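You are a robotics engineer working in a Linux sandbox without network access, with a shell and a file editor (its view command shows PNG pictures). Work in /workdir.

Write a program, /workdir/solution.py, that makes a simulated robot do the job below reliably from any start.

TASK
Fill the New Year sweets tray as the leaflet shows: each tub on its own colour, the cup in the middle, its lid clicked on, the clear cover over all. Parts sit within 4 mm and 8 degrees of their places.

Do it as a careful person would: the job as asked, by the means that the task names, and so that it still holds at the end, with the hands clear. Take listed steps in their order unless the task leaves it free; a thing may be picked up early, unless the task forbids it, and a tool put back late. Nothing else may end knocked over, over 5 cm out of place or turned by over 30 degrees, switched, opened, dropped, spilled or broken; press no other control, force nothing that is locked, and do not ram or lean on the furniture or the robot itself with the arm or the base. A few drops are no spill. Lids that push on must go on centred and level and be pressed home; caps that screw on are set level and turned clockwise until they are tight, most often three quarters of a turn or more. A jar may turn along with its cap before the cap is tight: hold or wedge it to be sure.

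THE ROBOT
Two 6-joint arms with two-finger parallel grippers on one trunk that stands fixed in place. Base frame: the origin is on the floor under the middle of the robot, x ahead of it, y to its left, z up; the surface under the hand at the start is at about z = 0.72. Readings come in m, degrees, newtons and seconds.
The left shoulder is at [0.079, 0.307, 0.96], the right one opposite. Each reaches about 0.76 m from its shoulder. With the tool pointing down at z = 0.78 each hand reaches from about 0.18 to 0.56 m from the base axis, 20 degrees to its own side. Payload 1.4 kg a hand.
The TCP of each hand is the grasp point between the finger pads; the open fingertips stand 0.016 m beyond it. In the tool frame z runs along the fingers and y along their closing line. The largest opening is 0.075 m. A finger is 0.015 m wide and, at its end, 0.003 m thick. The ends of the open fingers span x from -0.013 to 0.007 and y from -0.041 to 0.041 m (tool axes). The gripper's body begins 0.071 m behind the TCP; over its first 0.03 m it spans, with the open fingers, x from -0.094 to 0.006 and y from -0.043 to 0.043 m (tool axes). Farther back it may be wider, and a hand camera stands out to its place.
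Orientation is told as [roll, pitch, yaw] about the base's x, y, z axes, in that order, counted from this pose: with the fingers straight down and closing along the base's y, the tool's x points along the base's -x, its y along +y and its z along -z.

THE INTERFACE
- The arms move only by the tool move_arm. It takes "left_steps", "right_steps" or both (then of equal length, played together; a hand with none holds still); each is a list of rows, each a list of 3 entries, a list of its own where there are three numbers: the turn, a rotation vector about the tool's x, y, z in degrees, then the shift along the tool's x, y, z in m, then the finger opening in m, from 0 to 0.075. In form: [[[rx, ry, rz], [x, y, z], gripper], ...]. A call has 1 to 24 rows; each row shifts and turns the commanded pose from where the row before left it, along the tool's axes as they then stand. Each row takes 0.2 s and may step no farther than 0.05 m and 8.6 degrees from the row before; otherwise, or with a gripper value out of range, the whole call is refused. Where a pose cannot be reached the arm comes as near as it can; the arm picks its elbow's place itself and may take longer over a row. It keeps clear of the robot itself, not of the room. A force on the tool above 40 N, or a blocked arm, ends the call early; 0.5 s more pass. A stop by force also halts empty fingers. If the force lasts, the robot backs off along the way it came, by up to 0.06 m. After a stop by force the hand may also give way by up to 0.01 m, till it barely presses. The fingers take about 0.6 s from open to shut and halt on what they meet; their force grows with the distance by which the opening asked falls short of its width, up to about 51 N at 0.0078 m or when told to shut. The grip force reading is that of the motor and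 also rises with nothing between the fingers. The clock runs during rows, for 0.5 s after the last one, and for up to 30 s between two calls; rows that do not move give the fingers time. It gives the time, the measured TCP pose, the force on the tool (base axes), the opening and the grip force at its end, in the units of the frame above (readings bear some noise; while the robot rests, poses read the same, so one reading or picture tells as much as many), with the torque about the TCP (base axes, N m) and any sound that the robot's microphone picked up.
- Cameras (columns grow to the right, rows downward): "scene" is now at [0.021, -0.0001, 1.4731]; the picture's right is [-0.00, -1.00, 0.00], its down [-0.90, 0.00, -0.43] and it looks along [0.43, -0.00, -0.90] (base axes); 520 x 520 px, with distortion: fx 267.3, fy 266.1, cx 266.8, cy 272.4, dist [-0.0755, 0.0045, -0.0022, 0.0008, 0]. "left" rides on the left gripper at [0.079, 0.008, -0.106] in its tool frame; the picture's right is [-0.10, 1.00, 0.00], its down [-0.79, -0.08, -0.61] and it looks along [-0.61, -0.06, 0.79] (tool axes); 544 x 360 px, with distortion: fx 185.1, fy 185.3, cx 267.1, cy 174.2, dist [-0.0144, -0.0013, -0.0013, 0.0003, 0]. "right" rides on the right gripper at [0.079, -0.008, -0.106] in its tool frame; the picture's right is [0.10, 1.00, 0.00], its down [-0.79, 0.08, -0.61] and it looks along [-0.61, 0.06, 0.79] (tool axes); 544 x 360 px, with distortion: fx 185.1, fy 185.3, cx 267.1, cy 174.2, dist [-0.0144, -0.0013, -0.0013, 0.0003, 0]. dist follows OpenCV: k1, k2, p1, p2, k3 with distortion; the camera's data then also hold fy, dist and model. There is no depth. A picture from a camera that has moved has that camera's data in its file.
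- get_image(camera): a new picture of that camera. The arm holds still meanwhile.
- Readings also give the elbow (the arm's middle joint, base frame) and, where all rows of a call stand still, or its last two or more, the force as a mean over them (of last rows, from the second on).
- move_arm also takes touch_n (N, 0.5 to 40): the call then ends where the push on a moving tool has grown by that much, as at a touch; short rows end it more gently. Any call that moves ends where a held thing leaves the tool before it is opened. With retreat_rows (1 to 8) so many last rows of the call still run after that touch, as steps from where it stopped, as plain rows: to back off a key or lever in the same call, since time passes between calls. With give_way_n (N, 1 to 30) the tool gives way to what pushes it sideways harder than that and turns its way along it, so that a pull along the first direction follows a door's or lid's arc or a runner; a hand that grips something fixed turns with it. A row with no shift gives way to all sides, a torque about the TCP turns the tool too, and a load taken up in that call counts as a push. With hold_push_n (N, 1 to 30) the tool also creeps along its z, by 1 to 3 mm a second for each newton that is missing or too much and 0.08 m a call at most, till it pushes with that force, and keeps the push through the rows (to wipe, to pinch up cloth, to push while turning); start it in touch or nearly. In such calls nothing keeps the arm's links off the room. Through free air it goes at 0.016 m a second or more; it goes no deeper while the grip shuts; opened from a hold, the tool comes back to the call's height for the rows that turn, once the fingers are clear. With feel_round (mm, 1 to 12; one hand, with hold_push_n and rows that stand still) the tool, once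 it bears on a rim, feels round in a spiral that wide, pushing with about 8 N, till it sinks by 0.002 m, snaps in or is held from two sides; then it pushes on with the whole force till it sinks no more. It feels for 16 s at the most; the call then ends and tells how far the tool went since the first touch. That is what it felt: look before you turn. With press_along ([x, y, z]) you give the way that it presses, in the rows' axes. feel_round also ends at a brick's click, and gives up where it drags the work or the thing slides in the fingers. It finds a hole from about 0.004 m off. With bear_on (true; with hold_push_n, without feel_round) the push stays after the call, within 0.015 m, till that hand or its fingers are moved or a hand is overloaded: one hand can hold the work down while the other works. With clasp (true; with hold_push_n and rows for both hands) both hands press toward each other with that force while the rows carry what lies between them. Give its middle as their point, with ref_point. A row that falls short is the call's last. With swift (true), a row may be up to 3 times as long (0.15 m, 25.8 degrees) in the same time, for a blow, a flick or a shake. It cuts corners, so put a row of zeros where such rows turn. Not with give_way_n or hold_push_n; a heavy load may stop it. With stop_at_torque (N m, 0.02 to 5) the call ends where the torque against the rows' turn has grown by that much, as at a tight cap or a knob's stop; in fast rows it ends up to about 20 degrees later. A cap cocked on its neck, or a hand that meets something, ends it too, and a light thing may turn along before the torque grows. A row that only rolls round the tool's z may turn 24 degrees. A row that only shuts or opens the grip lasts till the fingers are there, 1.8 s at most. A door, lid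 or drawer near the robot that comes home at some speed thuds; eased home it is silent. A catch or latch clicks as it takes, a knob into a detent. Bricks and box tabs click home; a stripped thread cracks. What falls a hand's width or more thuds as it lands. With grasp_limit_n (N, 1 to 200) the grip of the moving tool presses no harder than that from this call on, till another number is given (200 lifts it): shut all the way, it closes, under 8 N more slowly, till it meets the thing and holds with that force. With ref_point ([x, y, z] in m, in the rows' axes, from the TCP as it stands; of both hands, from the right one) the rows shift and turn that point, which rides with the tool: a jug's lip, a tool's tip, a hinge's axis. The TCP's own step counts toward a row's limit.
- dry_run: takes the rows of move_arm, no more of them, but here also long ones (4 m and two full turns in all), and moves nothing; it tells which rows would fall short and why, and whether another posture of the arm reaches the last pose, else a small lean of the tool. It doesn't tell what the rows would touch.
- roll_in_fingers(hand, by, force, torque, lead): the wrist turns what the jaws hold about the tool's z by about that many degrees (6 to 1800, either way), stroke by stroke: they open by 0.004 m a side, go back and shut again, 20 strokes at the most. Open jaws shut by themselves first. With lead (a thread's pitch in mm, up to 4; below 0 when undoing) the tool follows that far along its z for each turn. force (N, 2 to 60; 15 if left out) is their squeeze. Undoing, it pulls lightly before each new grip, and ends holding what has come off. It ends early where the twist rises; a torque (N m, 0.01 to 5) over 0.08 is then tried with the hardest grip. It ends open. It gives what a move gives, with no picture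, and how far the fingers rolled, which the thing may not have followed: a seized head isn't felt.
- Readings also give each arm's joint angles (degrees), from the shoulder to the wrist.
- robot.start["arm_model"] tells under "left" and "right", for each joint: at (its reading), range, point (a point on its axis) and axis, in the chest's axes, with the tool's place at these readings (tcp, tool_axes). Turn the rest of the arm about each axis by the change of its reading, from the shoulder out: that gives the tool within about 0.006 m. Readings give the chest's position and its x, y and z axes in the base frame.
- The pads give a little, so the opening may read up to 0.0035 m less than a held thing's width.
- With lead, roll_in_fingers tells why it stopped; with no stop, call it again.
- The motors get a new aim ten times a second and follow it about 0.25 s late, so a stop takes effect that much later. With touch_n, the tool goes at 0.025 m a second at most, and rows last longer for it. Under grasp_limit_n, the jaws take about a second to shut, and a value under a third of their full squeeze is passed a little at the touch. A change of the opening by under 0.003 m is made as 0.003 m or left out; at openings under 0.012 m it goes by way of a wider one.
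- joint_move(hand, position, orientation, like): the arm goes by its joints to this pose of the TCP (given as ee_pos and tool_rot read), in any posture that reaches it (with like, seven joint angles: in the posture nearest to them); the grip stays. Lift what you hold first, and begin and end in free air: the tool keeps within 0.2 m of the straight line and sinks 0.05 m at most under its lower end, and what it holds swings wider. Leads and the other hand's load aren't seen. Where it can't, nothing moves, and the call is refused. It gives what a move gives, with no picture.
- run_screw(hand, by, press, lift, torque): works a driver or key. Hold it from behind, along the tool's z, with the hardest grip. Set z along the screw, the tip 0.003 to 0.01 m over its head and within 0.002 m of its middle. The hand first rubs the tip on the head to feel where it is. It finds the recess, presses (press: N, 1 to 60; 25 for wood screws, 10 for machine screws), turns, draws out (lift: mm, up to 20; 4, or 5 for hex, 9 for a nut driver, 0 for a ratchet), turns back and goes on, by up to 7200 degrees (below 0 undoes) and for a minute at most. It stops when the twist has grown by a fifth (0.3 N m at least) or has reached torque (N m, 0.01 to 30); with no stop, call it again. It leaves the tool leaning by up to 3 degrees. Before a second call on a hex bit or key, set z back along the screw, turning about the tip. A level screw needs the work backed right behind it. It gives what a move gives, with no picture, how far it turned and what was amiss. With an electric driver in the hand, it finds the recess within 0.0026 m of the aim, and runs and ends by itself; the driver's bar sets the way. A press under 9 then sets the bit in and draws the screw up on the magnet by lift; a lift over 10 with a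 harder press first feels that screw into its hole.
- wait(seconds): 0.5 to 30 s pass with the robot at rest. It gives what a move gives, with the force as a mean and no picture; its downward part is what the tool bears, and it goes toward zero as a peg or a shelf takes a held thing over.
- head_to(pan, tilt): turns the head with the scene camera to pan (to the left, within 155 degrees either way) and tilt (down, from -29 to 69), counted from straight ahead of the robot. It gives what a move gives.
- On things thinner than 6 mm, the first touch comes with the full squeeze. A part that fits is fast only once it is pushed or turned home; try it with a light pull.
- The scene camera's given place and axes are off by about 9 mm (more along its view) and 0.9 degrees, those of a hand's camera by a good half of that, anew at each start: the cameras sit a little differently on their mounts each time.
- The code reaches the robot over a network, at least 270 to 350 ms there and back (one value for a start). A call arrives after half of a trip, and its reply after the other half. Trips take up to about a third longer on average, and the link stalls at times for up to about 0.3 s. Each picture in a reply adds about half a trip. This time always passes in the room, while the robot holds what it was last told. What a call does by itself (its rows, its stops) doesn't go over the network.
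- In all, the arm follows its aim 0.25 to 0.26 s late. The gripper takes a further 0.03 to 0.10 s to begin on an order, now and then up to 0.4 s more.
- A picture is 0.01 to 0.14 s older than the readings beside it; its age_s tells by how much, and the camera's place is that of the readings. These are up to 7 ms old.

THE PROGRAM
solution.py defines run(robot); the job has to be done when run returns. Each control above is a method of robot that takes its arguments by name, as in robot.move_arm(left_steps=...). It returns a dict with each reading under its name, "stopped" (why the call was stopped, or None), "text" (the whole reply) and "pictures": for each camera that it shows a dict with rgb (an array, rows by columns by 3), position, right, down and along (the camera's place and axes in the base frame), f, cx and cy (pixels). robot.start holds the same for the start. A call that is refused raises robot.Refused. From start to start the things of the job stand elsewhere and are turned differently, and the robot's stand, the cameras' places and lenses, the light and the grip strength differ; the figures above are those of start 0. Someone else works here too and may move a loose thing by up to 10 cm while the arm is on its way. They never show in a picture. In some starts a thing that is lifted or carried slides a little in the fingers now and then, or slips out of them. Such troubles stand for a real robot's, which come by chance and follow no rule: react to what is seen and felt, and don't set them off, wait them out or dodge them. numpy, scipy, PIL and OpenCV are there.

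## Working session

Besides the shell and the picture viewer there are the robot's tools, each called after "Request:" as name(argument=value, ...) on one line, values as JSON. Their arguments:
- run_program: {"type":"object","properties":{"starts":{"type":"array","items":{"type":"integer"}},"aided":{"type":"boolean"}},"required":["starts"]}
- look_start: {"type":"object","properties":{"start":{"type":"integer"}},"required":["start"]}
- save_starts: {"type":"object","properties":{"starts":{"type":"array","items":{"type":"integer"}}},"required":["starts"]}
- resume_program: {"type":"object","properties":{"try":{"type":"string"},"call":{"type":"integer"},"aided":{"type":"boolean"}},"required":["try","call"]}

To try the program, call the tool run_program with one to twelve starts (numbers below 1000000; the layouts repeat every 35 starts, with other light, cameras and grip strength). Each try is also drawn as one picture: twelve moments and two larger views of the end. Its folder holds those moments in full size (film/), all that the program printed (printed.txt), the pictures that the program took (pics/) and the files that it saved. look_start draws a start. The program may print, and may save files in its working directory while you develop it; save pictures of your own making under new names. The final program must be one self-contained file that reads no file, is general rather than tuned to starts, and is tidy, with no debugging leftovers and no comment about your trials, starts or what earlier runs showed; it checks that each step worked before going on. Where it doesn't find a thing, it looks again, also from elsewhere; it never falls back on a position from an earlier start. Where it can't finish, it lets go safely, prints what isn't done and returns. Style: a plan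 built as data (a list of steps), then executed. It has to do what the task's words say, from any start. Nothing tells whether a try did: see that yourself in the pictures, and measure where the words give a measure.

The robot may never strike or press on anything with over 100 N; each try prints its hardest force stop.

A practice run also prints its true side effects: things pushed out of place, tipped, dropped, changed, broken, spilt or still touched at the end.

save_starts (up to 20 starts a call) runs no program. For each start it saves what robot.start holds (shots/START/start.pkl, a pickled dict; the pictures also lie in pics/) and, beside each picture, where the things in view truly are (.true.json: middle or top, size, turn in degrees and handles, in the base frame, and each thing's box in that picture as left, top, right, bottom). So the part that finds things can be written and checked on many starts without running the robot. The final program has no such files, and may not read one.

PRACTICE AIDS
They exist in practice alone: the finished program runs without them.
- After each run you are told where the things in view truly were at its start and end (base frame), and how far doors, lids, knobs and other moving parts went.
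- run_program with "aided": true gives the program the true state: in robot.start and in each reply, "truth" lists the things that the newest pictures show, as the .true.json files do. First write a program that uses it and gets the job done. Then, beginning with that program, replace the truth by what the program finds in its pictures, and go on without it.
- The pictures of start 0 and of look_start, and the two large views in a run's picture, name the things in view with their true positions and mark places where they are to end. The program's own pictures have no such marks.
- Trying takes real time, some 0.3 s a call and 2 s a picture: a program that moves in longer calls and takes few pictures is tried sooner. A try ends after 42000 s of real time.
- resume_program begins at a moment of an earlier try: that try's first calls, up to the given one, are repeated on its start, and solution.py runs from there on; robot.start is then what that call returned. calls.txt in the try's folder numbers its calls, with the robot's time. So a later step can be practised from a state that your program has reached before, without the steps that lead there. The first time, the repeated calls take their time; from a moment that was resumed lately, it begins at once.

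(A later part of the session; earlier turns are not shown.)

```bash
cd /workdir && wc -l src/*.py && cat src/a_geometry.py src/b_vision.py
```

```text
  299 src/a_geometry.py
  228 src/b_vision.py
   93 src/c_kinematics.py
  146 src/d_arm.py
   87 src/e_table.py
  206 src/f_planner.py
  348 src/g_job.py
 1407 total
"""Fill the New Year sweets tray: six tubs, the cup, its lid and the clear cover.

The head camera finds the things roughly. Each arm then calibrates itself on the tray and on its
own fingers, and its hand camera measures each thing before it is gripped, while it is held and
after it is set down. Poses are 4 x 4 matrices in the base frame; units are m, degrees and N.
"""
from collections import Counter, defaultdict
from dataclasses import dataclass, replace
from functools import cache, cached_property
from itertools import product

import cv2
import numpy as np
from scipy import ndimage
from scipy.optimize import least_squares, linear_sum_assignment
from scipy.spatial import ConvexHull
from scipy.spatial.transform import Rotation


class Trouble(Exception):
    """A step did not go as planned; the executor looks again and tries anew."""


# ---------------------------------------------------------------- poses

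inverse, norm = np.linalg.inv, np.linalg.norm
UP = np.array([0.0, 0.0, 1.0])


def shift(x=0.0, y=0.0, z=0.0):
    """Pure translations; the arguments broadcast."""
    xyz = np.stack(np.broadcast_arrays(x, y, z), -1)
    pose = np.tile(np.eye(4), xyz.shape[:-1] + (1, 1))
    pose[..., :3, 3] = xyz
    return pose


def turn(axis, degrees):
    """Pure rotations about x, y or z."""
    angle = np.radians(degrees)
    i, j = {"x": (1, 2), "y": (2, 0), "z": (0, 1)}[axis]
    pose = np.tile(np.eye(4), np.shape(angle) + (1, 1))
    pose[..., i, i] = pose[..., j, j] = np.cos(angle)
    pose[..., j, i], pose[..., i, j] = np.sin(angle), -np.sin(angle)
    return pose


def standing(x, y, z, yaw=0.0):
    return shift(x, y, z) @ turn("z", yaw)


def nudged(pose, change):
    """The pose shifted by change[:3] and turned about its origin by the rotation vector change[3:]."""
    new = pose.copy()
    new[:3, :3] = Rotation.from_rotvec(change[3:], degrees=True).as_matrix() @ pose[:3, :3]
    new[:3, 3] += change[:3]
    return new


def difference(new, old):
    """The change for which nudged(old, change) is new."""
    spin = Rotation.from_matrix(new[..., :3, :3] @ old[:3, :3].T).as_rotvec(degrees=True)
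    return np.concatenate([new[..., :3, 3] - old[:3, 3], spin], -1)


def angle_between(one, other):
    trace = (one[..., :3, :3] * other[..., :3, :3]).sum((-1, -2))
    return np.degrees(np.arccos(np.clip((trace - 1) / 2, -1, 1)))


def is_near(one, other, distance, angle):
    return norm(one[:3, 3] - other[:3, 3]) < distance and angle_between(one, other) < angle


def carried(pose, points):
    return points @ np.swapaxes(pose[..., :3, :3], -1, -2) + pose[..., None, :3, 3]


def upright(pose, z):
    return standing(*pose[:2, 3], z, yaw_of(pose))


def yaw_of(pose):
    return np.degrees(np.arctan2(pose[..., 1, 0], pose[..., 0, 0]))


def tilt_of(pose):
    return np.degrees(np.arccos(np.clip(pose[..., 2, 2], -1, 1)))


def wrapped(degrees, period=360):
    return (degrees + period / 2) % period - period / 2


def heading(degrees):
    angle = np.radians(degrees)
    return np.stack([np.cos(angle), np.sin(angle), np.zeros_like(angle)], -1)


def unit(vectors):
    return vectors / np.maximum(norm(vectors, axis=-1, keepdims=True), 1e-12)


def span(low, high, step):
    return np.arange(low, high + step / 2, step)


def lattice(*axes):
    """All combinations of the given values, one a row."""
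    return np.array(list(product(*axes)), float)


# ---------------------------------------------------------------- the things

TABLE = 0.72
TRAY_FLOOR, TRAY_TOP, SEAT_DISTANCE, LID_SEAT = 0.007, 0.019, 0.0604, 0.040
SPOTS = 0.0607 * heading(30.0 + 60 * np.arange(6)) + 0.0063 * UP


@dataclass
class Edge:
    """Points on a line that a picture shows as a step (inner side higher) or a ridge in a channel."""
    channel: str
    points: np.ndarray
    outward: np.ndarray
    ridge: float = 0.0
    along: np.ndarray = None

    def __post_init__(self):
        if self.along is None:
            self.along = np.cross(UP, self.outward)


@dataclass(eq=False)
class Shape:
    """A thing's form in its own frame, whose origin is the middle of its foot.

    The profile lists (growth of the outline, height). Solids are convex, given by their corners.
    Face points lie on its coloured top and halo points just beside it. It is gripped across its
    width with that force, the fingertips at the height hold. Of a clear thing, the first solid is.
    """
    outline: Edge
    profile: list
    lines: list
    solids: list
    face: np.ndarray = None
    halo: np.ndarray = None
    width: float = 0.0
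    hold: float = 0.0
    force: float = 12.0
    is_round: bool = True
    is_clear: bool = False

    @cached_property
    def planes(self):
        return [planes_around(corners) for corners in self.solids]

    @cached_property
    def corners(self):
        return np.vstack(self.solids)

    @property
    def height(self):
        return self.corners[:, 2].max()

    @property
    def radius(self):
        return norm(self.corners[:, :2], axis=1).max()

    def edges(self, eye):
        """The lines, and the silhouette as seen from eye, which is given in the thing's frame."""
        if self.outline is None:
            return self.lines
        rim, steps = self.outline, np.array(self.profile)
        sight = eye[..., None, :] - rim.points - UP * steps[:, 1].mean()
        slope = -(sight * rim.outward).sum(-1) / np.maximum(sight[..., 2], 0.005)
        grow, z = np.moveaxis(steps[np.argmax(steps[:, 0] + slope[..., None] * steps[:, 1], -1)], -1, 0)
        points = rim.points + grow[..., None] * rim.outward + z[..., None] * UP
        return [Edge(rim.channel, points, rim.outward)] + self.lines


@dataclass
class Assembly:
    """Shapes at fixed poses, seen as one body."""
    parts: list

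    def edges(self, eye):
        eye = eye.reshape(-1, 3).mean(0)
        for shape, pose in self.parts:
            others = solids_of([part for part in self.parts if part[1] is not pose])
            for edge in shape.edges(carried(inverse(pose), eye[None])[0]):
                points, axes = carried(pose, edge.points), pose[:3, :3].T
                seen = unhidden(eye, points, others)
                yield Edge(edge.channel, points[seen], edge.outward[seen] @ axes, edge.ridge, edge.along[seen] @ axes)


def planes_around(corners):
    return np.unique(ConvexHull(corners).equations.round(6), axis=0)


def solids_of(parts):
    """The planes of all opaque solids of these (shape, pose) pairs."""
    return [planes @ inverse(pose) for shape, pose in parts for planes in shape.planes[shape.is_clear:]]


def unhidden(eye, points, solids):
    """Which points have none of the solids between them and the eye."""
    seen = np.ones(points.shape[:-1], bool)
    for planes in solids:
        start = planes[:, :3] @ eye + planes[:, 3] - 0.001
        rate = (points - eye) @ planes[:, :3].T
        cross = -start / np.where(np.abs(rate) < 1e-9, 1e-9, rate)
        enter, leave = np.where(rate < 0, cross, 0).max(-1), np.where(rate >= 0, cross, 1).min(-1)
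        seen &= enter >= np.minimum(leave, 1)
    return seen


def circle(channel, radius, z=0.0, count=40, middle=0.0, ridge=0.0):
    outward = heading(np.arange(count) * 360 / count)
    return Edge(channel, middle + radius * outward + z * UP, outward, ridge)


def straight(channel, start, end, count, ridge=0.0, outward=None):
    along = np.tile(unit(end - start), (count, 1))
    points = start + np.linspace(0.1, 0.9, count)[:, None] * (end - start)
    return Edge(channel, points, np.cross(along, UP) if outward is None else 0 * along + outward, ridge, along)


def joined(edges):
    parts = [np.concatenate([getattr(edge, name) for edge in edges]) for name in ("points", "outward", "along")]
    return Edge(edges[0].channel, parts[0], parts[1], edges[0].ridge, parts[2])


def prism(points, low, high):
    return np.vstack([points + low * UP, points + high * UP])


def drum(radius, low, high, count=24):
    return prism(circle("", radius, count=count).points, low, high)


def disc(radius, z):
    return np.vstack([circle("", share * radius, z, 8).points for share in (0.4, 1)])


def wedge(inset, z=0.0, channel="green", ridge=0.0):
    """A tub's outline and its corners; x points from the flat side to the curved one."""
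    radius, flat, gap = 0.0874 - inset, 0.0335 + inset, 0.0026 + inset
    half_angle = 30 - np.degrees(np.arcsin(gap / radius))
    half_flat = (flat / 2 - gap) / np.cos(np.radians(30))
    apex = np.array([-SEAT_DISTANCE, 0, z])
    arc = apex + radius * heading(np.linspace(-half_angle, half_angle, 9))
    left, right = apex + [flat, half_flat, 0], apex + [flat, -half_flat, 0]
    outward = heading(np.linspace(-half_angle, half_angle, 16) * 0.9)
    outline = joined([Edge(channel, apex + radius * outward, outward, ridge), straight(channel, arc[-1], left, 10),
                      straight(channel, left, right, 7), straight(channel, right, arc[0], 10)])
    return outline, np.vstack([arc, left, right])


def tray_lines():
    corners = heading(np.arange(7) * 60.0)
    top = 0.018 * UP
    ribs = [straight("gold", top + 0.0356 * a, top + end, count, ridge=0.003)
            for a, b in zip(corners, corners[1:]) for end, count in ((0.0356 * b, 6), (0.089 * a, 9))]
    return [joined(ribs), joined([circle("green", 0.0162, count=12, middle=spot) for spot in SPOTS])]


TRAY = Shape(circle("red", 0.0998, count=72), [(0, 0.0036), (0, 0.006), (-0.008, TRAY_TOP)], tray_lines(),
             [drum(0.0995, 0, TRAY_FLOOR, 36), drum(0.0925, 0, TRAY_TOP, 36)], circle("", 0.094, 0.009, 36).points,
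             circle("", 0.11, 0.012).points)
TUB = Shape(wedge(0)[0], [(0, 0.0005), (0, 0.034)],
            [wedge(0.0008, 0.034, "white", ridge=0.002)[0], wedge(-0.0003, 0.034)[0]],
            [prism(wedge(0)[1], 0, 0.034)], np.vstack([wedge(0.009, 0.034)[1], disc(0.01, 0.034)]),
            wedge(-0.003, 0.034)[0].points, width=0.054, hold=0.019, is_round=False)
CUP = Shape(circle("green", 0.0275), [(0, 0.0005), (0, 0.0408), (-0.002, 0.046)],
            [circle("white", 0.0246, 0.046, ridge=0.002)], [drum(0.028, 0, 0.046)], disc(0.017, 0.046),
            circle("", 0.029, 0.046).points, width=0.056, hold=0.033)
LID = Shape(circle("gold", 0.0282), [(0, 0.0015), (0, 0.0097), (-0.0015, 0.011)], [],
            [drum(0.0285, 0, 0.011)], disc(0.023, 0.011), circle("", 0.036, 0.011).points,
            width=0.057, hold=0.002)
COVER = Shape(circle("gold", 0.0123, count=20), [(0, 0.0575), (0, 0.0774), (-0.001, 0.078)],
              [circle("red", 0.0955, 0.005, 72, ridge=0.007)], [drum(0.097, 0, 0.057, 36), drum(0.013, 0.057, 0.078)],
              disc(0.007, 0.075), circle("", 0.022, 0.075).points, width=0.026, hold=0.062, force=25.0, is_clear=True)

# Each thing's shape and the tint of its face against the mat: logs of red/green, blue/green and brightness.
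THINGS = {
    "tray": (TRAY, (1.20, -0.10, -0.75)),
    "green tub": (TUB, (-0.17, -0.46, -0.08)),
    "pink tub": (TUB, (0.20, 0.03, 0.50)),
    "orange tub": (TUB, (0.42, -0.41, 0.08)),
    "white tub": (TUB, (0.04, -0.08, 0.48)),
    "brown tub": (TUB, (0.26, -0.15, -0.16)),
    "yellow tub": (TUB, (0.11, -0.55, 0.33)),
    "cup": (CUP, (1.06, -0.08, -0.50)),
    "lid": (LID, (0.23, -0.93, -0.15)),
    "cover": (COVER, (0.26, -0.92, -0.19)),
}
SHAPES = {name: shape for name, (shape, _) in THINGS.items()}
TUBS = [name for name, shape in SHAPES.items() if shape is TUB]


# ---------------------------------------------------------------- seeing

CELL = 0.004
CELL_X, CELL_Y = span(0.16, 0.88, CELL), span(-0.68, 0.68, CELL)
CELLS = lattice(CELL_X, CELL_Y, [TABLE]).reshape(len(CELL_X), len(CELL_Y), 3)

# How far a fit may move a thing that stands level, may lie anyhow, is held as it was gripped, or has slid.
UPRIGHT = (0.005, 0.005, 0.001, 0.4, 0.4, 5)
ANYHOW = (0.005, 0.005, 0.005, 4, 4, 5)
HELD = (0.0007, 0.001, 0.0005, 1.5, 1, 1.5)
SLID = (0.001, 0.004, 0.003, 4, 1.5, 2)


def cell_index(points):
    index = np.round((points[..., :2] - CELLS[0, 0, :2]) / CELL).astype(int)
    return tuple(np.moveaxis(np.clip(index, 0, np.array(CELLS.shape[:2]) - 1), -1, 0))


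class View:
    """A picture, the pose of its camera, and the channels in which edges are sought."""

    def __init__(self, picture):
        self.picture = picture
        self.pose = shift(*picture["position"])
        axes = np.array([picture["right"], picture["down"], picture["along"]]).T
        self.pose[:3, :3] = Rotation.from_matrix(axes).as_matrix()
        self.rgb = cv2.GaussianBlur(picture["rgb"].astype(np.float32), (0, 0), 0.6)
        level = cv2.GaussianBlur(self.rgb.max(-1), (0, 0), 10) + 25
        red, green, blue = np.moveaxis(self.rgb, -1, 0) / level
        self.channels = {"white": 1.2 * np.minimum(green, blue), "green": 1.5 * green, "dark": -green,
                         "red": 1.5 * (red - green), "gold": 2 * (green - blue)}
        du, dv = (cv2.Sobel(np.log(self.rgb + 25), -1, *order) / 8 for order in ((1, 0), (0, 1)))
        self.gradients = [part.sum(-1) for part in (du * du - dv * dv, 2 * du * dv, du * du + dv * dv)]
        self.blockers = []

    @property
    def eye(self):
        return self.pose[:3, 3]

    def pixels(self, points):
        local = (points - self.eye) @ self.pose[:3, :3]
        depth = np.maximum(local[..., 2], 1e-3)
        x, y = np.clip(local[..., 0] / depth, -2, 2), np.clip(local[..., 1] / depth, -2, 2)
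        lens = self.picture
        k1, k2, p1, p2, k3 = lens["dist"]
        rr = x * x + y * y
        radial = 1 + rr * (k1 + rr * (k2 + rr * k3))
        u = x * radial + 2 * p1 * x * y + p2 * (rr + 2 * x * x)
        v = y * radial + 2 * p2 * x * y + p1 * (rr + 2 * y * y)
        return np.stack([lens["f"] * u + lens["cx"], lens["fy"] * v + lens["cy"]], -1)

    def shows(self, points, blockers=()):
        """Which points lie in the picture with nothing in front of them."""
        pixels = self.pixels(points)
        inside = ((pixels > 4) & (pixels < np.array(self.rgb.shape[1::-1]) - 5)).all(-1)
        return inside & unhidden(self.eye, points, [*self.blockers, *blockers])

    def raw_tints(self, points):
        pixels = self.pixels(points)
        red, green, blue = (np.log(sample(self.rgb[..., k], pixels) + 12) for k in range(3))
        return np.stack([red - green, blue - green, (red + green + blue) / 3], -1)

    @cached_property
    def mat(self):
        """For each cell of the table: whether it shows the bare mat, and the mat's tint round it."""
        tints, shown = cv2.GaussianBlur(self.raw_tints(CELLS), (0, 0), 1), self.shows(CELLS)
        greys = tints[shown & (np.abs(CELLS - [0.4, 0, TABLE]) < [0.18, 0.4, 1]).all(-1)][::5]
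        greys = greys[(np.abs(greys[:, :2]) < 0.3).all(1) & (greys[:, 2] > 4.2)]
        if len(greys) < 20:
            raise Trouble("the mat is not in view")
        alike = norm((greys[:, None] - greys[::10]) / [0.03, 0.03, 0.15], axis=-1) < 1
        local = usual = greys[alike[:, alike.sum(0).argmax()]].mean(0)
        for darker, brighter in ((0.5, 0.2), (0.4, 0.17)):
            off = tints - local
            grey = (norm(off[..., :2], axis=-1) < 0.08) & (off[..., 2] > -darker) & (off[..., 2] < brighter)
            patches, _ = ndimage.label(ndimage.binary_opening(grey & shown))
            bare = (patches > 0) & (np.bincount(patches.ravel())[patches] * CELL ** 2 > 0.004)
            share = cv2.GaussianBlur(bare * 1.0, (0, 0), 0.05 / CELL)[..., None]
            local = usual + cv2.GaussianBlur(bare[..., None] * (tints - usual), (0, 0), 0.05 / CELL) / (share + 0.01)
        return bare, local

    def tints(self, points):
        return self.raw_tints(points) - self.mat[1][cell_index(points)]

    def traced(self, edge, poses):
        """An edge's points in the base frame, their pixels and the outward normals there."""
        points = carried(poses, edge.points)
        axes = np.swapaxes(poses[..., :3, :3], -1, -2)
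        pixels = self.pixels(points)
        normal = unit(self.pixels(points + 1e-4 * edge.along @ axes) - pixels)[..., ::-1] * [1, -1]
        side = ((self.pixels(points + 1e-4 * edge.outward @ axes) - pixels) * normal).sum(-1)
        return points, pixels, normal * np.sign(side)[..., None]

    def contrast(self, edge, pixels, normal, points, slack=0.0):
        """How strongly the picture shows that kind of edge at these pixels."""
        channel = self.channels[edge.channel]
        if not edge.ridge:
            reach = normal * (1.0 + slack)
            return sample(channel, pixels - reach) - sample(channel, pixels + reach)
        width = edge.ridge * self.picture["f"] / norm(points - self.eye, axis=-1)
        reach = normal * (np.maximum(0.8 * width, 1.8) + slack)[..., None]
        sides = sample(channel, pixels - reach), sample(channel, pixels + reach)
        return 1.5 * (sample(channel, pixels) - 0.3 * np.maximum(*sides) - 0.35 * (sides[0] + sides[1]))


def sample(image, pixels):
    return ndimage.map_coordinates(image, [pixels[..., 1], pixels[..., 0]], order=1, mode="nearest")


def scores(view, shape, poses, blockers=(), slack=0.0):
    """For each pose, how well the picture shows the shape's edges there: about 0 to 1.

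    Half of it is for the kind of edge, half for its direction; slack widens both, in pixels.
    """
    straight_on, aslant, strength = (cv2.GaussianBlur(part, (0, 0), 0.7 + 0.5 * slack) for part in view.gradients)
    results = []
    for batch in np.array_split(poses, len(poses) // 1000 + 1):
        total, count, most = 0.0, 0.0, 0
        for edge in shape.edges(carried(inverse(batch), view.eye[None])[:, 0]):
            points, pixels, normal = view.traced(edge, batch)
            seen, (u, v) = view.shows(points, blockers), np.moveaxis(normal, -1, 0)
            kind = np.tanh(view.contrast(edge, pixels, normal, points, slack) / 0.2)
            direction = sample(straight_on, pixels) * (u * u - v * v) + sample(aslant, pixels) * 2 * u * v
            total = total + ((kind + direction / (sample(strength, pixels) + 0.002)) / 2 * seen).sum(-1)
            count, most = count + seen.sum(-1), most + seen.shape[-1]
        results.append(total / np.maximum(count, 0.3 * most))
    return np.concatenate(results)


def search(view, shape, pose, reach, step, yaws=(0,), heights=(0,), blockers=()):
    """The best of the poses within reach of this one, turned by those yaws and raised by those heights."""
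    dx, dy, dz, yaw = lattice(span(-reach, reach, step), span(-reach, reach, step), heights, yaws).T
    poses = shift(dx, dy, dz) @ pose @ turn("z", yaw)
    slack = 0.4 * step * view.picture["f"] / norm(pose[:3, 3] - view.eye)
    return poses[np.argmax(scores(view, shape, poses, blockers, slack))]


def edge_hits(view, shape, pose, reach, blockers):
    """Per visible model point: its place on the thing, and the nearest edge's pixel, normal and weight."""
    offsets = span(-reach, reach, 0.25)
    hits = []
    for edge in shape.edges(carried(inverse(pose), view.eye[None])[0]):
        points, pixels, normal = view.traced(edge, pose)
        track = pixels[:, None] + offsets[:, None] * normal[:, None]
        response = view.contrast(edge, track, normal[:, None], points[:, None])
        peak = np.zeros(response.shape, bool)
        peak[:, 1:-1] = (response[:, 1:-1] >= response[:, :-2]) & (response[:, 1:-1] > response[:, 2:])
        merit = np.where(peak, np.clip(response, 0, 0.6), 0) * np.exp(-0.5 * (offsets / (0.7 * reach)) ** 2)
        rows, best = np.arange(len(points)), merit.argmax(1)
        weight = np.where(peak[rows, best], np.clip((response[rows, best] - 0.04) / 0.1, 0, 1), 0)
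        seen = view.shows(points, blockers)
        hits.append([edge.points[seen], track[rows, best][seen], normal[seen], weight[seen]])
    return [np.concatenate(column) for column in zip(*hits)]


def fit(view, shape, pose, spread, blockers=(), reaches=(5, 3, 2, 2)):
    """Move the shape onto its edges; spread says how far it may stray along and about its own axes.

    Returns the pose and the share of the visible edges that agree with it.
    """
    spread, change, first = np.array(spread), np.zeros(6), pose
    for reach in reaches:
        points, targets, normal, weight = edge_hits(view, shape, pose, reach, blockers)
        if weight.sum() < 8:
            return pose, 0.0

        def misses(trial):
            return ((view.pixels(carried(first @ nudged(shift(), trial * spread), points)) - targets) * normal).sum(-1)

        for _ in range(4):
            miss = misses(change)
            slope = np.stack([(misses(change + 1e-3 * axis) - miss) / 1e-3 for axis in np.eye(6)], 1)
            trust = weight / (1 + (miss / (0.3 * reach)) ** 2) / 0.8 ** 2
            change = change - np.linalg.solve(slope.T * trust @ slope + np.eye(6), slope.T @ (trust * miss) + change)
        pose = first @ nudged(shift(), change * spread)
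    return pose, float(((np.abs(misses(change)) < 1.0) * weight).sum() / max(len(weight), 25))


def tint_errors(name, tints):
    """How far tints lie from the thing's own; 1 is the limit. Gold and lacquer shine, so they vary more."""
    shape, own = THINGS[name]
    limits = {TUB: (0.12, 0.13, 0.3), CUP: (0.4, 0.2, 0.6), TRAY: (0.6, 0.3, 1.2)}.get(shape, (0.3, 0.55, 1.8))
    return norm((tints - own) / limits, axis=-1)


def stencil(shape, yaw):
    """A filter over the cells: the mean just outside the shape's face less the mean inside it."""
    size = int(shape.radius / CELL) + 5
    kernel = np.zeros((2 * size + 1, 2 * size + 1))
    for points, sign in ((shape.halo, 1), (shape.face, -1)):
        index = np.round(carried(turn("z", yaw), points)[:, :2] / CELL).astype(int) + size
        np.add.at(kernel, tuple(index.T), sign / len(points))
    return kernel


def merit(view, name, pose, blockers=()):
    """How well the picture shows the thing at this pose, by its edges and its colour: above 0.5 if it is there."""
    shape = SHAPES[name]
    tints = view.tints(carried(pose, shape.face))
    error = max(tint_errors(name, np.median(tints, 0)) - 0.6, 0) + (shape is LID) * 2 * tints[:, 2].std()
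    return scores(view, shape, pose[None], blockers)[0] - 0.5 * error


def discover(view, name, blockers=(), shunned=()):
    """Seek a thing on the whole table. Returns its likeliest pose, or None."""
    shape = SHAPES[name]
    raised = CELLS + UP * shape.face[:, 2].mean()
    errors = np.minimum(tint_errors(name, view.tints(raised)), 1.6)
    on_mat = cv2.GaussianBlur(view.mat[0] * 1.0, (0, 0), (shape.radius + 0.01) / CELL)
    yaws = {TUB: span(0, 350, 10), TRAY: span(-30, 25, 5)}.get(shape, [0.0])
    contrasts = np.max([cv2.filter2D(errors, -1, stencil(shape, yaw)) for yaw in yaws], 0)
    contrasts *= np.minimum(on_mat / 0.3, 1) * view.shows(raised)
    for place in shunned:
        contrasts[norm(CELLS[..., :2] - place[:2], axis=-1) < 0.03] = 0
    best, found = 0.5, None
    for _ in range(5):
        contrast, cell = contrasts.max(), CELLS.reshape(-1, 3)[contrasts.argmax()]
        if contrast < 0.15 or best > 0.85:
            break
        contrasts[norm(CELLS - cell, axis=-1) < 0.035] = 0
        pose = search(view, shape, shift(*cell), 0.0175, 0.0035, yaws, blockers=blockers)
        pose, _ = fit(view, shape, pose, UPRIGHT, blockers, reaches=(3, 2, 2))
        worth = merit(view, name, pose, blockers) + 0.3 * contrast
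        if worth > best:
            best, found = worth, pose
    return found
```

```bash
cd /workdir && cat src/c_kinematics.py src/d_arm.py src/e_table.py
```

```text
# ---------------------------------------------------------------- the robot's build

SIDE = {"left": 1, "right": -1}
DOWN = turn("y", 180)
UPPER_ARM, FOREARM, ELBOW_OFFSET, WRIST_LINK = 0.264, 0.2523, 13.77, 0.074
WRIST_TO_TCP = shift(0.045, 0, 0.166)
FULL_OPENING = 0.075


def shoulder(hand):
    return np.array([0.06, 0.3 * SIDE[hand], 0.96])


def tool_pose(hand, joints):
    """Forward kinematics; joints are swing, shoulder, elbow, wrist pitch, wrist cant and roll."""
    swing, lift, bend, pitch, cant, roll = np.moveaxis(joints, -1, 0)
    return (shift(*shoulder(hand)) @ turn("z", swing) @ shift(0.02) @ turn("y", lift) @ shift(z=UPPER_ARM)
            @ turn("y", bend - ELBOW_OFFSET) @ shift(z=FOREARM) @ turn("y", pitch + ELBOW_OFFSET)
            @ shift(z=WRIST_LINK) @ turn("x", cant) @ turn("z", roll) @ WRIST_TO_TCP)


def joint_angles(hand, pose):
    """Inverse kinematics, and the distance that upper arm and forearm have to span."""
    wrist = (pose @ inverse(WRIST_TO_TCP))[..., :3, 3] - shoulder(hand)
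    swing = np.degrees(np.arctan2(wrist[..., 1], wrist[..., 0]))
    local = turn("z", -swing) @ pose
    pitch = np.arctan2(local[..., 0, 2], local[..., 2, 2]) % (2 * np.pi)
    out = np.hypot(wrist[..., 0], wrist[..., 1]) - 0.02 - WRIST_LINK * np.sin(pitch)
    up = wrist[..., 2] - WRIST_LINK * np.cos(pitch)
    stretch = np.hypot(out, up)
    bend = np.arccos(np.clip((stretch ** 2 - UPPER_ARM ** 2 - FOREARM ** 2) / (2 * UPPER_ARM * FOREARM), -1, 1))
    lift = np.arctan2(out, up) - np.arctan2(FOREARM * np.sin(bend), UPPER_ARM + FOREARM * np.cos(bend))
    local = turn("y", -np.degrees(pitch)) @ local
    cant = np.arctan2(-local[..., 1, 2], local[..., 2, 2])
    roll = np.arctan2(-local[..., 0, 1], local[..., 0, 0])
    joints = np.degrees(np.stack([np.radians(swing), lift, bend, pitch - lift - bend, cant, roll], -1))
    return joints + [0, 0, ELBOW_OFFSET, -ELBOW_OFFSET, 0, 0], stretch


def strain(hand, poses):
    """The cost of coming near the arm's limits; infinite beyond them."""
    joints, stretch = joint_angles(hand, poses)
    loads = [(stretch, 0.485, 0.507), (-stretch, -0.22, -0.16), (np.abs(joints[..., 3]), 72, 85),
             (np.abs(joints[..., 4]), 40, 70), (np.abs(joints[..., 5]), 98, 112),
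             (-SIDE[hand] * poses[..., 1, 3], 0.12, 0.22)]
    excess = np.array([np.maximum(value - easy, 0) / (limit - easy) for value, easy, limit in loads])
    return np.where(excess.max(0) > 1, np.inf, 4 * (excess ** 2).sum(0))


# A finger's cross-sections (z, back x, thickness), and its outline as the hand camera sees it.
FINGER_FRONT = 0.007
FINGER_SECTIONS = 0.001 * np.array([(18, -7.5, 3), (8, -15, 4.5), (0, -22, 6), (-8, -27, 8), (-15, -31, 10),
                                    (-30, -40, 17), (-50, -48, 25)])
FINGER_OUTLINE = 0.001 * np.array([(6.5, 25, -50), (6.5, 16.8, -30), (6.5, 9.9, -15), (6.5, 6, 0), (6.5, 3.1, 18),
                                   (4.5, 1.1, 19), (-7.5, 1.1, 18), (-23.3, 1.1, -2), (-35.9, 1.1, -25)])
PALM = lattice(np.linspace(-0.094, 0.006, 5), np.linspace(-0.043, 0.043, 4), [-0.071, -0.11, -0.16])
MOTOR_CORNERS = lattice([-0.094, -0.047], [-0.065, 0.065], [-0.06, -0.11])
CAMERA = np.array([(x, y, z) for y in (-0.028, 0, 0.028)
                   for x, z in ((0.096, -0.093), (0.11, -0.111), (0.062, -0.118), (0.076, -0.137))])


@cache
def gripper(millimetres):
    """The hand at this opening, in the tool frame."""
    half = np.array([0, millimetres / 2000, 0])
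    finger = half + [(x, y, z) for z, back, thickness in FINGER_SECTIONS
                     for x in np.linspace(back, FINGER_FRONT, 4) for y in (0, thickness)]
    lines = []
    for mirror in ([1, 1, 1], [1, -1, 1]):
        chain = (half + FINGER_OUTLINE) * mirror
        sides = np.array([[0, 1, 0]] * 4 + [[0, 0, 1]] + [[0, -1, 0]] * 3) * mirror
        lines += [straight("dark", a, b, 2 if side[2] else 5, outward=side)
                  for a, b, side in zip(chain, chain[1:], sides)]
    return Shape(None, [], [joined(lines)], [finger, finger * [1, -1, 1], PALM])


def hand_points(opening):
    return np.vstack([gripper(round(1000 * opening)).corners, MOTOR_CORNERS, CAMERA])


def fingers_at(lean, depth):
    """The tool leaning about its closing line, which lies along x, with its lowest point at z = 0.

    The part of the pads within that depth of the lowest point is centred on the z axis.
    """
    tool = turn("z", 90) @ turn("y", -lean) @ DOWN
    heights, backs, _ = FINGER_SECTIONS[::-1].T
    pad = lattice(span(-0.04, FINGER_FRONT, 0.001), [0], span(-0.02, heights[-1], 0.001))
    pad = carried(tool, pad[pad[:, 0] >= np.interp(pad[:, 2], heights, backs)])
    lowest = pad[:, 2].min()
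    return shift(0, -pad[pad[:, 2] < lowest + depth, 1].mean(), -lowest) @ tool


# ---------------------------------------------------------------- an arm

class Arm:
    """One arm. Its poses are the true ones of the TCP, as far as the calibration knows them."""

    def __init__(self, robot, hand):
        self.robot, self.hand, self.reply = robot, hand, robot.start
        self.told_mount = inverse(self.reading) @ View(robot.get_image(camera=hand)["pictures"][hand]).pose
        self.home = standing(0.17, 0.47 * SIDE[hand], 0.93, 50 * SIDE[hand]) @ DOWN
        self.errors = np.zeros(12)  # six joint offsets, then the change of the camera's mount
        self.sightings, self.fingertips = [], None
        self.order = FULL_OPENING
        self.has_heard_snap = False

    @property
    def reading(self):
        roll, pitch, yaw = self.reply[f"{self.hand}_tool_rot"]
        return standing(*self.reply[f"{self.hand}_ee_pos"], yaw) @ turn("y", pitch) @ turn("x", roll) @ DOWN

    @property
    def pose(self):
        return self.offset(self.reading, self.errors[:6])

    @property
    def opening(self):
        return self.reply[f"{self.hand}_opening"]

    @property
    def mount(self):
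        return nudged(self.told_mount, self.errors[6:])

    def offset(self, pose, angles):
        """Where the tool would be with these angles added to the joints."""
        joints = joint_angles(self.hand, pose)[0]
        return tool_pose(self.hand, joints + angles) @ inverse(tool_pose(self.hand, joints)) @ pose

    def send(self, rows, **options):
        """Play the rows. Returns whether none of them has fallen short."""
        for first in range(0, len(rows), 24):
            self.reply = self.robot.move_arm(**{f"{self.hand}_steps": rows[first:first + 24]}, **options)
            self.has_heard_snap |= "snap" in str(self.reply.get("heard"))
            if self.reply["stopped"]:
                raise Trouble(self.reply["stopped"])
            if any("out of reach" in key for key in self.reply):
                return False
        return True

    def rows(self, poses, stride, degrees=8):
        """Rows through the poses. They are reckoned from where the hand has got to, which makes up for its lag."""
        stations = [self.reading]
        for pose in poses:
            last = stations[-1]
            change = difference(self.offset(pose, -self.errors[:6]), last)
            count = int(max(norm(change[:3]) / stride, norm(change[3:]) / degrees)) + 1
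            stations += [nudged(last, change * (k + 1) / count) for k in range(count)]
        steps = difference(inverse(stations[:-1]) @ stations[1:], shift())
        return [[step[3:].tolist(), step[:3].tolist(), self.order] for step in steps]

    def can_follow(self, poses):
        rows = self.rows(poses[np.linspace(0, len(poses) - 1, 20).round().astype(int)], 1, 180)
        return not any("fall short" in key for key in self.robot.dry_run(**{f"{self.hand}_steps": rows}))

    def follow(self, poses, stride=0.03):
        return self.send(self.rows(poses, stride))

    def settle(self, pose, tolerance=0.003, passes=4):
        """Go to the pose and correct until the hand is there. Returns how far off it stays."""
        for _ in range(passes):
            miss = difference(pose, self.pose)
            if norm(miss[:2]) < tolerance and abs(miss[2]) < 2 * tolerance and norm(miss[3:]) < 0.5 + 400 * tolerance:
                break
            self.follow([pose])
        return norm(pose[:3, 3] - self.pose[:3, 3])

    def sink(self, pose, slack=0.001, push=0.012):
        """Go down to the pose, but yield once the command is push beyond the hand. Returns the height left."""
        surplus = 0.0
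        for _ in range(12):
            before = self.pose[2, 3]
            step = min(before - pose[2, 3], 0.012)
            if step < slack or surplus > push:
                break
            self.follow([shift(z=before - step - pose[2, 3]) @ pose], stride=0.006)
            surplus += step - (before - self.pose[2, 3])
        return self.pose[2, 3] - pose[2, 3]

    def rise(self, height):
        """Go straight up, as far as the arm reaches."""
        poses = shift(z=np.linspace(0, height, 8)) @ self.pose
        reachable = poses[joint_angles(self.hand, poses)[1] < 0.509]
        if len(reachable):
            self.settle(reachable[-1])

    def grip(self, opening, force=200):
        self.order = min(opening, FULL_OPENING)
        self.send([[[0, 0, 0], [0, 0, 0], self.order]] * 2, grasp_limit_n=force)

    def look(self):
        view = View(self.robot.get_image(camera=self.hand)["pictures"][self.hand])
        view.reading = view.pose @ inverse(self.told_mount)
        view.tool = self.offset(view.reading, self.errors[:6])
        view.pose = view.tool @ self.mount
        view.blockers = solids_of([(gripper(round(1000 * self.opening) + 3), view.tool)])
        return view

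    def find_fingers(self, views):
        """Measure the fingertips in the camera's frame; they alone stay dark in all the pictures."""
        view = View(dict(views[0].picture, rgb=np.max([view.picture["rgb"] for view in views], 0)))
        view.pose, fingers = self.mount, gripper(round(1000 * FULL_OPENING))
        pose = search(view, fingers, shift(), 0.009, 0.0015, heights=span(-0.009, 0.009, 0.003))
        pose, agreement = fit(view, fingers, pose, [0.004] * 3 + [0.3] * 3)
        if agreement < 0.6:
            raise Trouble(f"the {self.hand} camera does not show the fingers clearly")
        self.fingertips = (inverse(view.pose) @ pose)[:3, 3]

    def misfit(self, errors, tray):
        """How badly these errors explain the sightings, in standard deviations."""
        mount, misses = nudged(self.told_mount, errors[6:]), []
        if self.sightings:
            joints, seen = map(np.array, zip(*self.sightings))
            found = tool_pose(self.hand, joints + errors[:6]) @ mount @ seen
            misses += list(difference(found, tray) / ([0.0006] * 3 + [0.25] * 3))
        if self.fingertips is not None:
            misses.append(carried(mount, self.fingertips[None])[0] / 0.0005)
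        return np.concatenate([[], *misses])


def solve_errors(arms, tray):
    """Fit the arms' errors and the tray's pose to the sightings. Returns that pose and the worst misfit."""
    spread = np.array(([1.5] * 6 + [0.005] * 3 + [0.6] * 3) * len(arms) + [0.02, 0.02, 2.0])

    def unpack(values):
        *errors, (x, y, yaw) = np.split(values * spread, 12 * np.arange(1, len(arms) + 1))
        return errors, nudged(tray, np.array([x, y, 0, 0, 0, yaw]))

    def misfits(values):
        errors, pose = unpack(values)
        return np.concatenate([arm.misfit(own, pose) for arm, own in zip(arms, errors)] + [values])

    result = least_squares(misfits, np.zeros(len(spread)), ftol=1e-3)
    errors, pose = unpack(result.x)
    for arm, own in zip(arms, errors):
        arm.errors = own
    return pose, np.abs(result.fun).max()


# ---------------------------------------------------------------- what is on the table

LAYER, LAYERS = 0.03, 10
PLATFORM_FRONT, PLATFORM_TOP, SHOULDER_RADIUS = 0.168, 0.858, 0.065
SPOT_TINTS = {"green tub": (-0.16, -0.68, 0.04), "pink tub": (0.18, 0.02, 0.47), "orange tub": (0.35, -0.77, 0.08),
              "white tub": (0.04, -0.05, 0.55), "brown tub": (0.45, -0.33, -0.3), "yellow tub": (0.1, -0.63, 0.3)}


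class Table:
    """The poses of the things, which of them are in their seats, and the room that other things take."""

    def __init__(self):
        self.poses, self.seated, self.directions = {}, set(), {}
        self.room = np.ones((LAYERS + 1,) + CELLS.shape[:2])

    def parts(self, *skipped):
        return [(SHAPES[name], pose) for name, pose in self.poses.items() if name not in skipped]

    def blockers(self, *skipped):
        return solids_of(self.parts(*skipped))

    def forget(self, name):
        self.poses.pop(name, None)
        self.seated.discard(name)

    def seat(self, name):
        """The pose in which the thing is to end."""
        if name == "lid":
            return self.poses["cup"] @ shift(z=LID_SEAT)
        floor = self.poses["tray"] @ shift(z=TRAY_FLOOR)
        return floor @ turn("z", self.directions[name]) @ shift(SEAT_DISTANCE) if name in TUBS else floor

    def filled_tray(self):
        """The tray and what sits in it as one body, in the tray's frame."""
        into_tray = inverse(self.poses["tray"])
        return Assembly([(SHAPES[name], into_tray @ self.poses[name]) for name in ["tray", *sorted(self.seated)]])

    def put(self, name, pose):
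        """Note a thing's pose; what sits in the tray moves with it."""
        if name == "tray" and name in self.poses:
            motion = pose @ inverse(self.poses[name])
            self.poses.update({rider: motion @ self.poses[rider] for rider in self.seated})
        self.poses[name] = pose

    def read_spots(self, view):
        """Give each tub the compartment that shows its colour, as a spot or as the tub itself."""
        spots, tops = (np.median(view.tints(carried(self.poses["tray"], SPOTS[:, None] + disc(0.007, z))), 1)
                       for z in (0, TUB.height))
        costs = np.array([norm(((tops - THINGS[name][1]) if name in self.seated else (spots - SPOT_TINTS[name]))
                               * [1, 0.8, 0.5], axis=1) for name in TUBS])
        tubs, places = linear_sum_assignment(costs)
        if np.median(costs[tubs, places]) > 0.3:
            raise Trouble("the colours in the tray cannot be told")
        self.directions = {TUBS[tub]: 30.0 + 60 * place for tub, place in zip(tubs, places)}

    def map_clutter(self, view):
        """Layer by layer, the signed distance from all that may stand where the view shows no mat."""
        bare = view.mat[0]
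        known = ~unhidden(view.eye, CELLS, [planes @ inverse(pose) for shape, pose in self.parts()
                                            for planes in shape.planes])
        taken = ndimage.binary_opening(~bare & ~ndimage.binary_dilation(known, iterations=2), iterations=3)
        for layer in range(LAYERS):
            rays = CELLS + layer * LAYER * UP - view.eye
            taken &= ~bare[cell_index(view.eye + rays * (TABLE - view.eye[2]) / rays[..., 2:])]
            self.room[layer] = CELL * (ndimage.distance_transform_edt(~taken) - ndimage.distance_transform_edt(taken))

    def gaps(self, points, skipped, reach):
        """For each set of points, its least distance from the known things and the robot's body."""
        gaps = np.minimum(np.maximum(points[..., 0] - PLATFORM_FRONT, points[..., 2] - PLATFORM_TOP),
                          norm((np.abs(points) - shoulder("left"))[..., :2], axis=-1) - SHOULDER_RADIUS)
        for shape, pose in self.parts(*skipped):
            near = ((np.abs(points[..., :2] - pose[:2, 3]) < shape.radius + reach).all(-1)
                    & (points[..., 2] < pose[2, 3] + shape.height + reach))
            local = carried(inverse(pose), points[near])
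            for planes in shape.planes:
                gaps[near] = np.minimum(gaps[near], (local @ planes[:, :3].T + planes[:, 3]).max(-1))
        return gaps.min(-1)

    def crowding(self, points, skipped=(), margin=0.008):
        """The cost of each set of points: high where it meets a known thing, mild in the clutter."""
        gaps = self.gaps(points, skipped, margin)
        layers = np.clip((points[..., 2] - TABLE - margin) // LAYER, 0, LAYERS).astype(int)
        room = self.room[(layers, *cell_index(points))].min(-1)
        return (4 * np.clip(1 - gaps / margin, 0, 3) ** 2 + BLOCKED * ((gaps < 0) | (points[..., 2].min(-1) < TABLE))
                + np.clip((margin + 0.01 - room) / 0.004, 0, 25))
```

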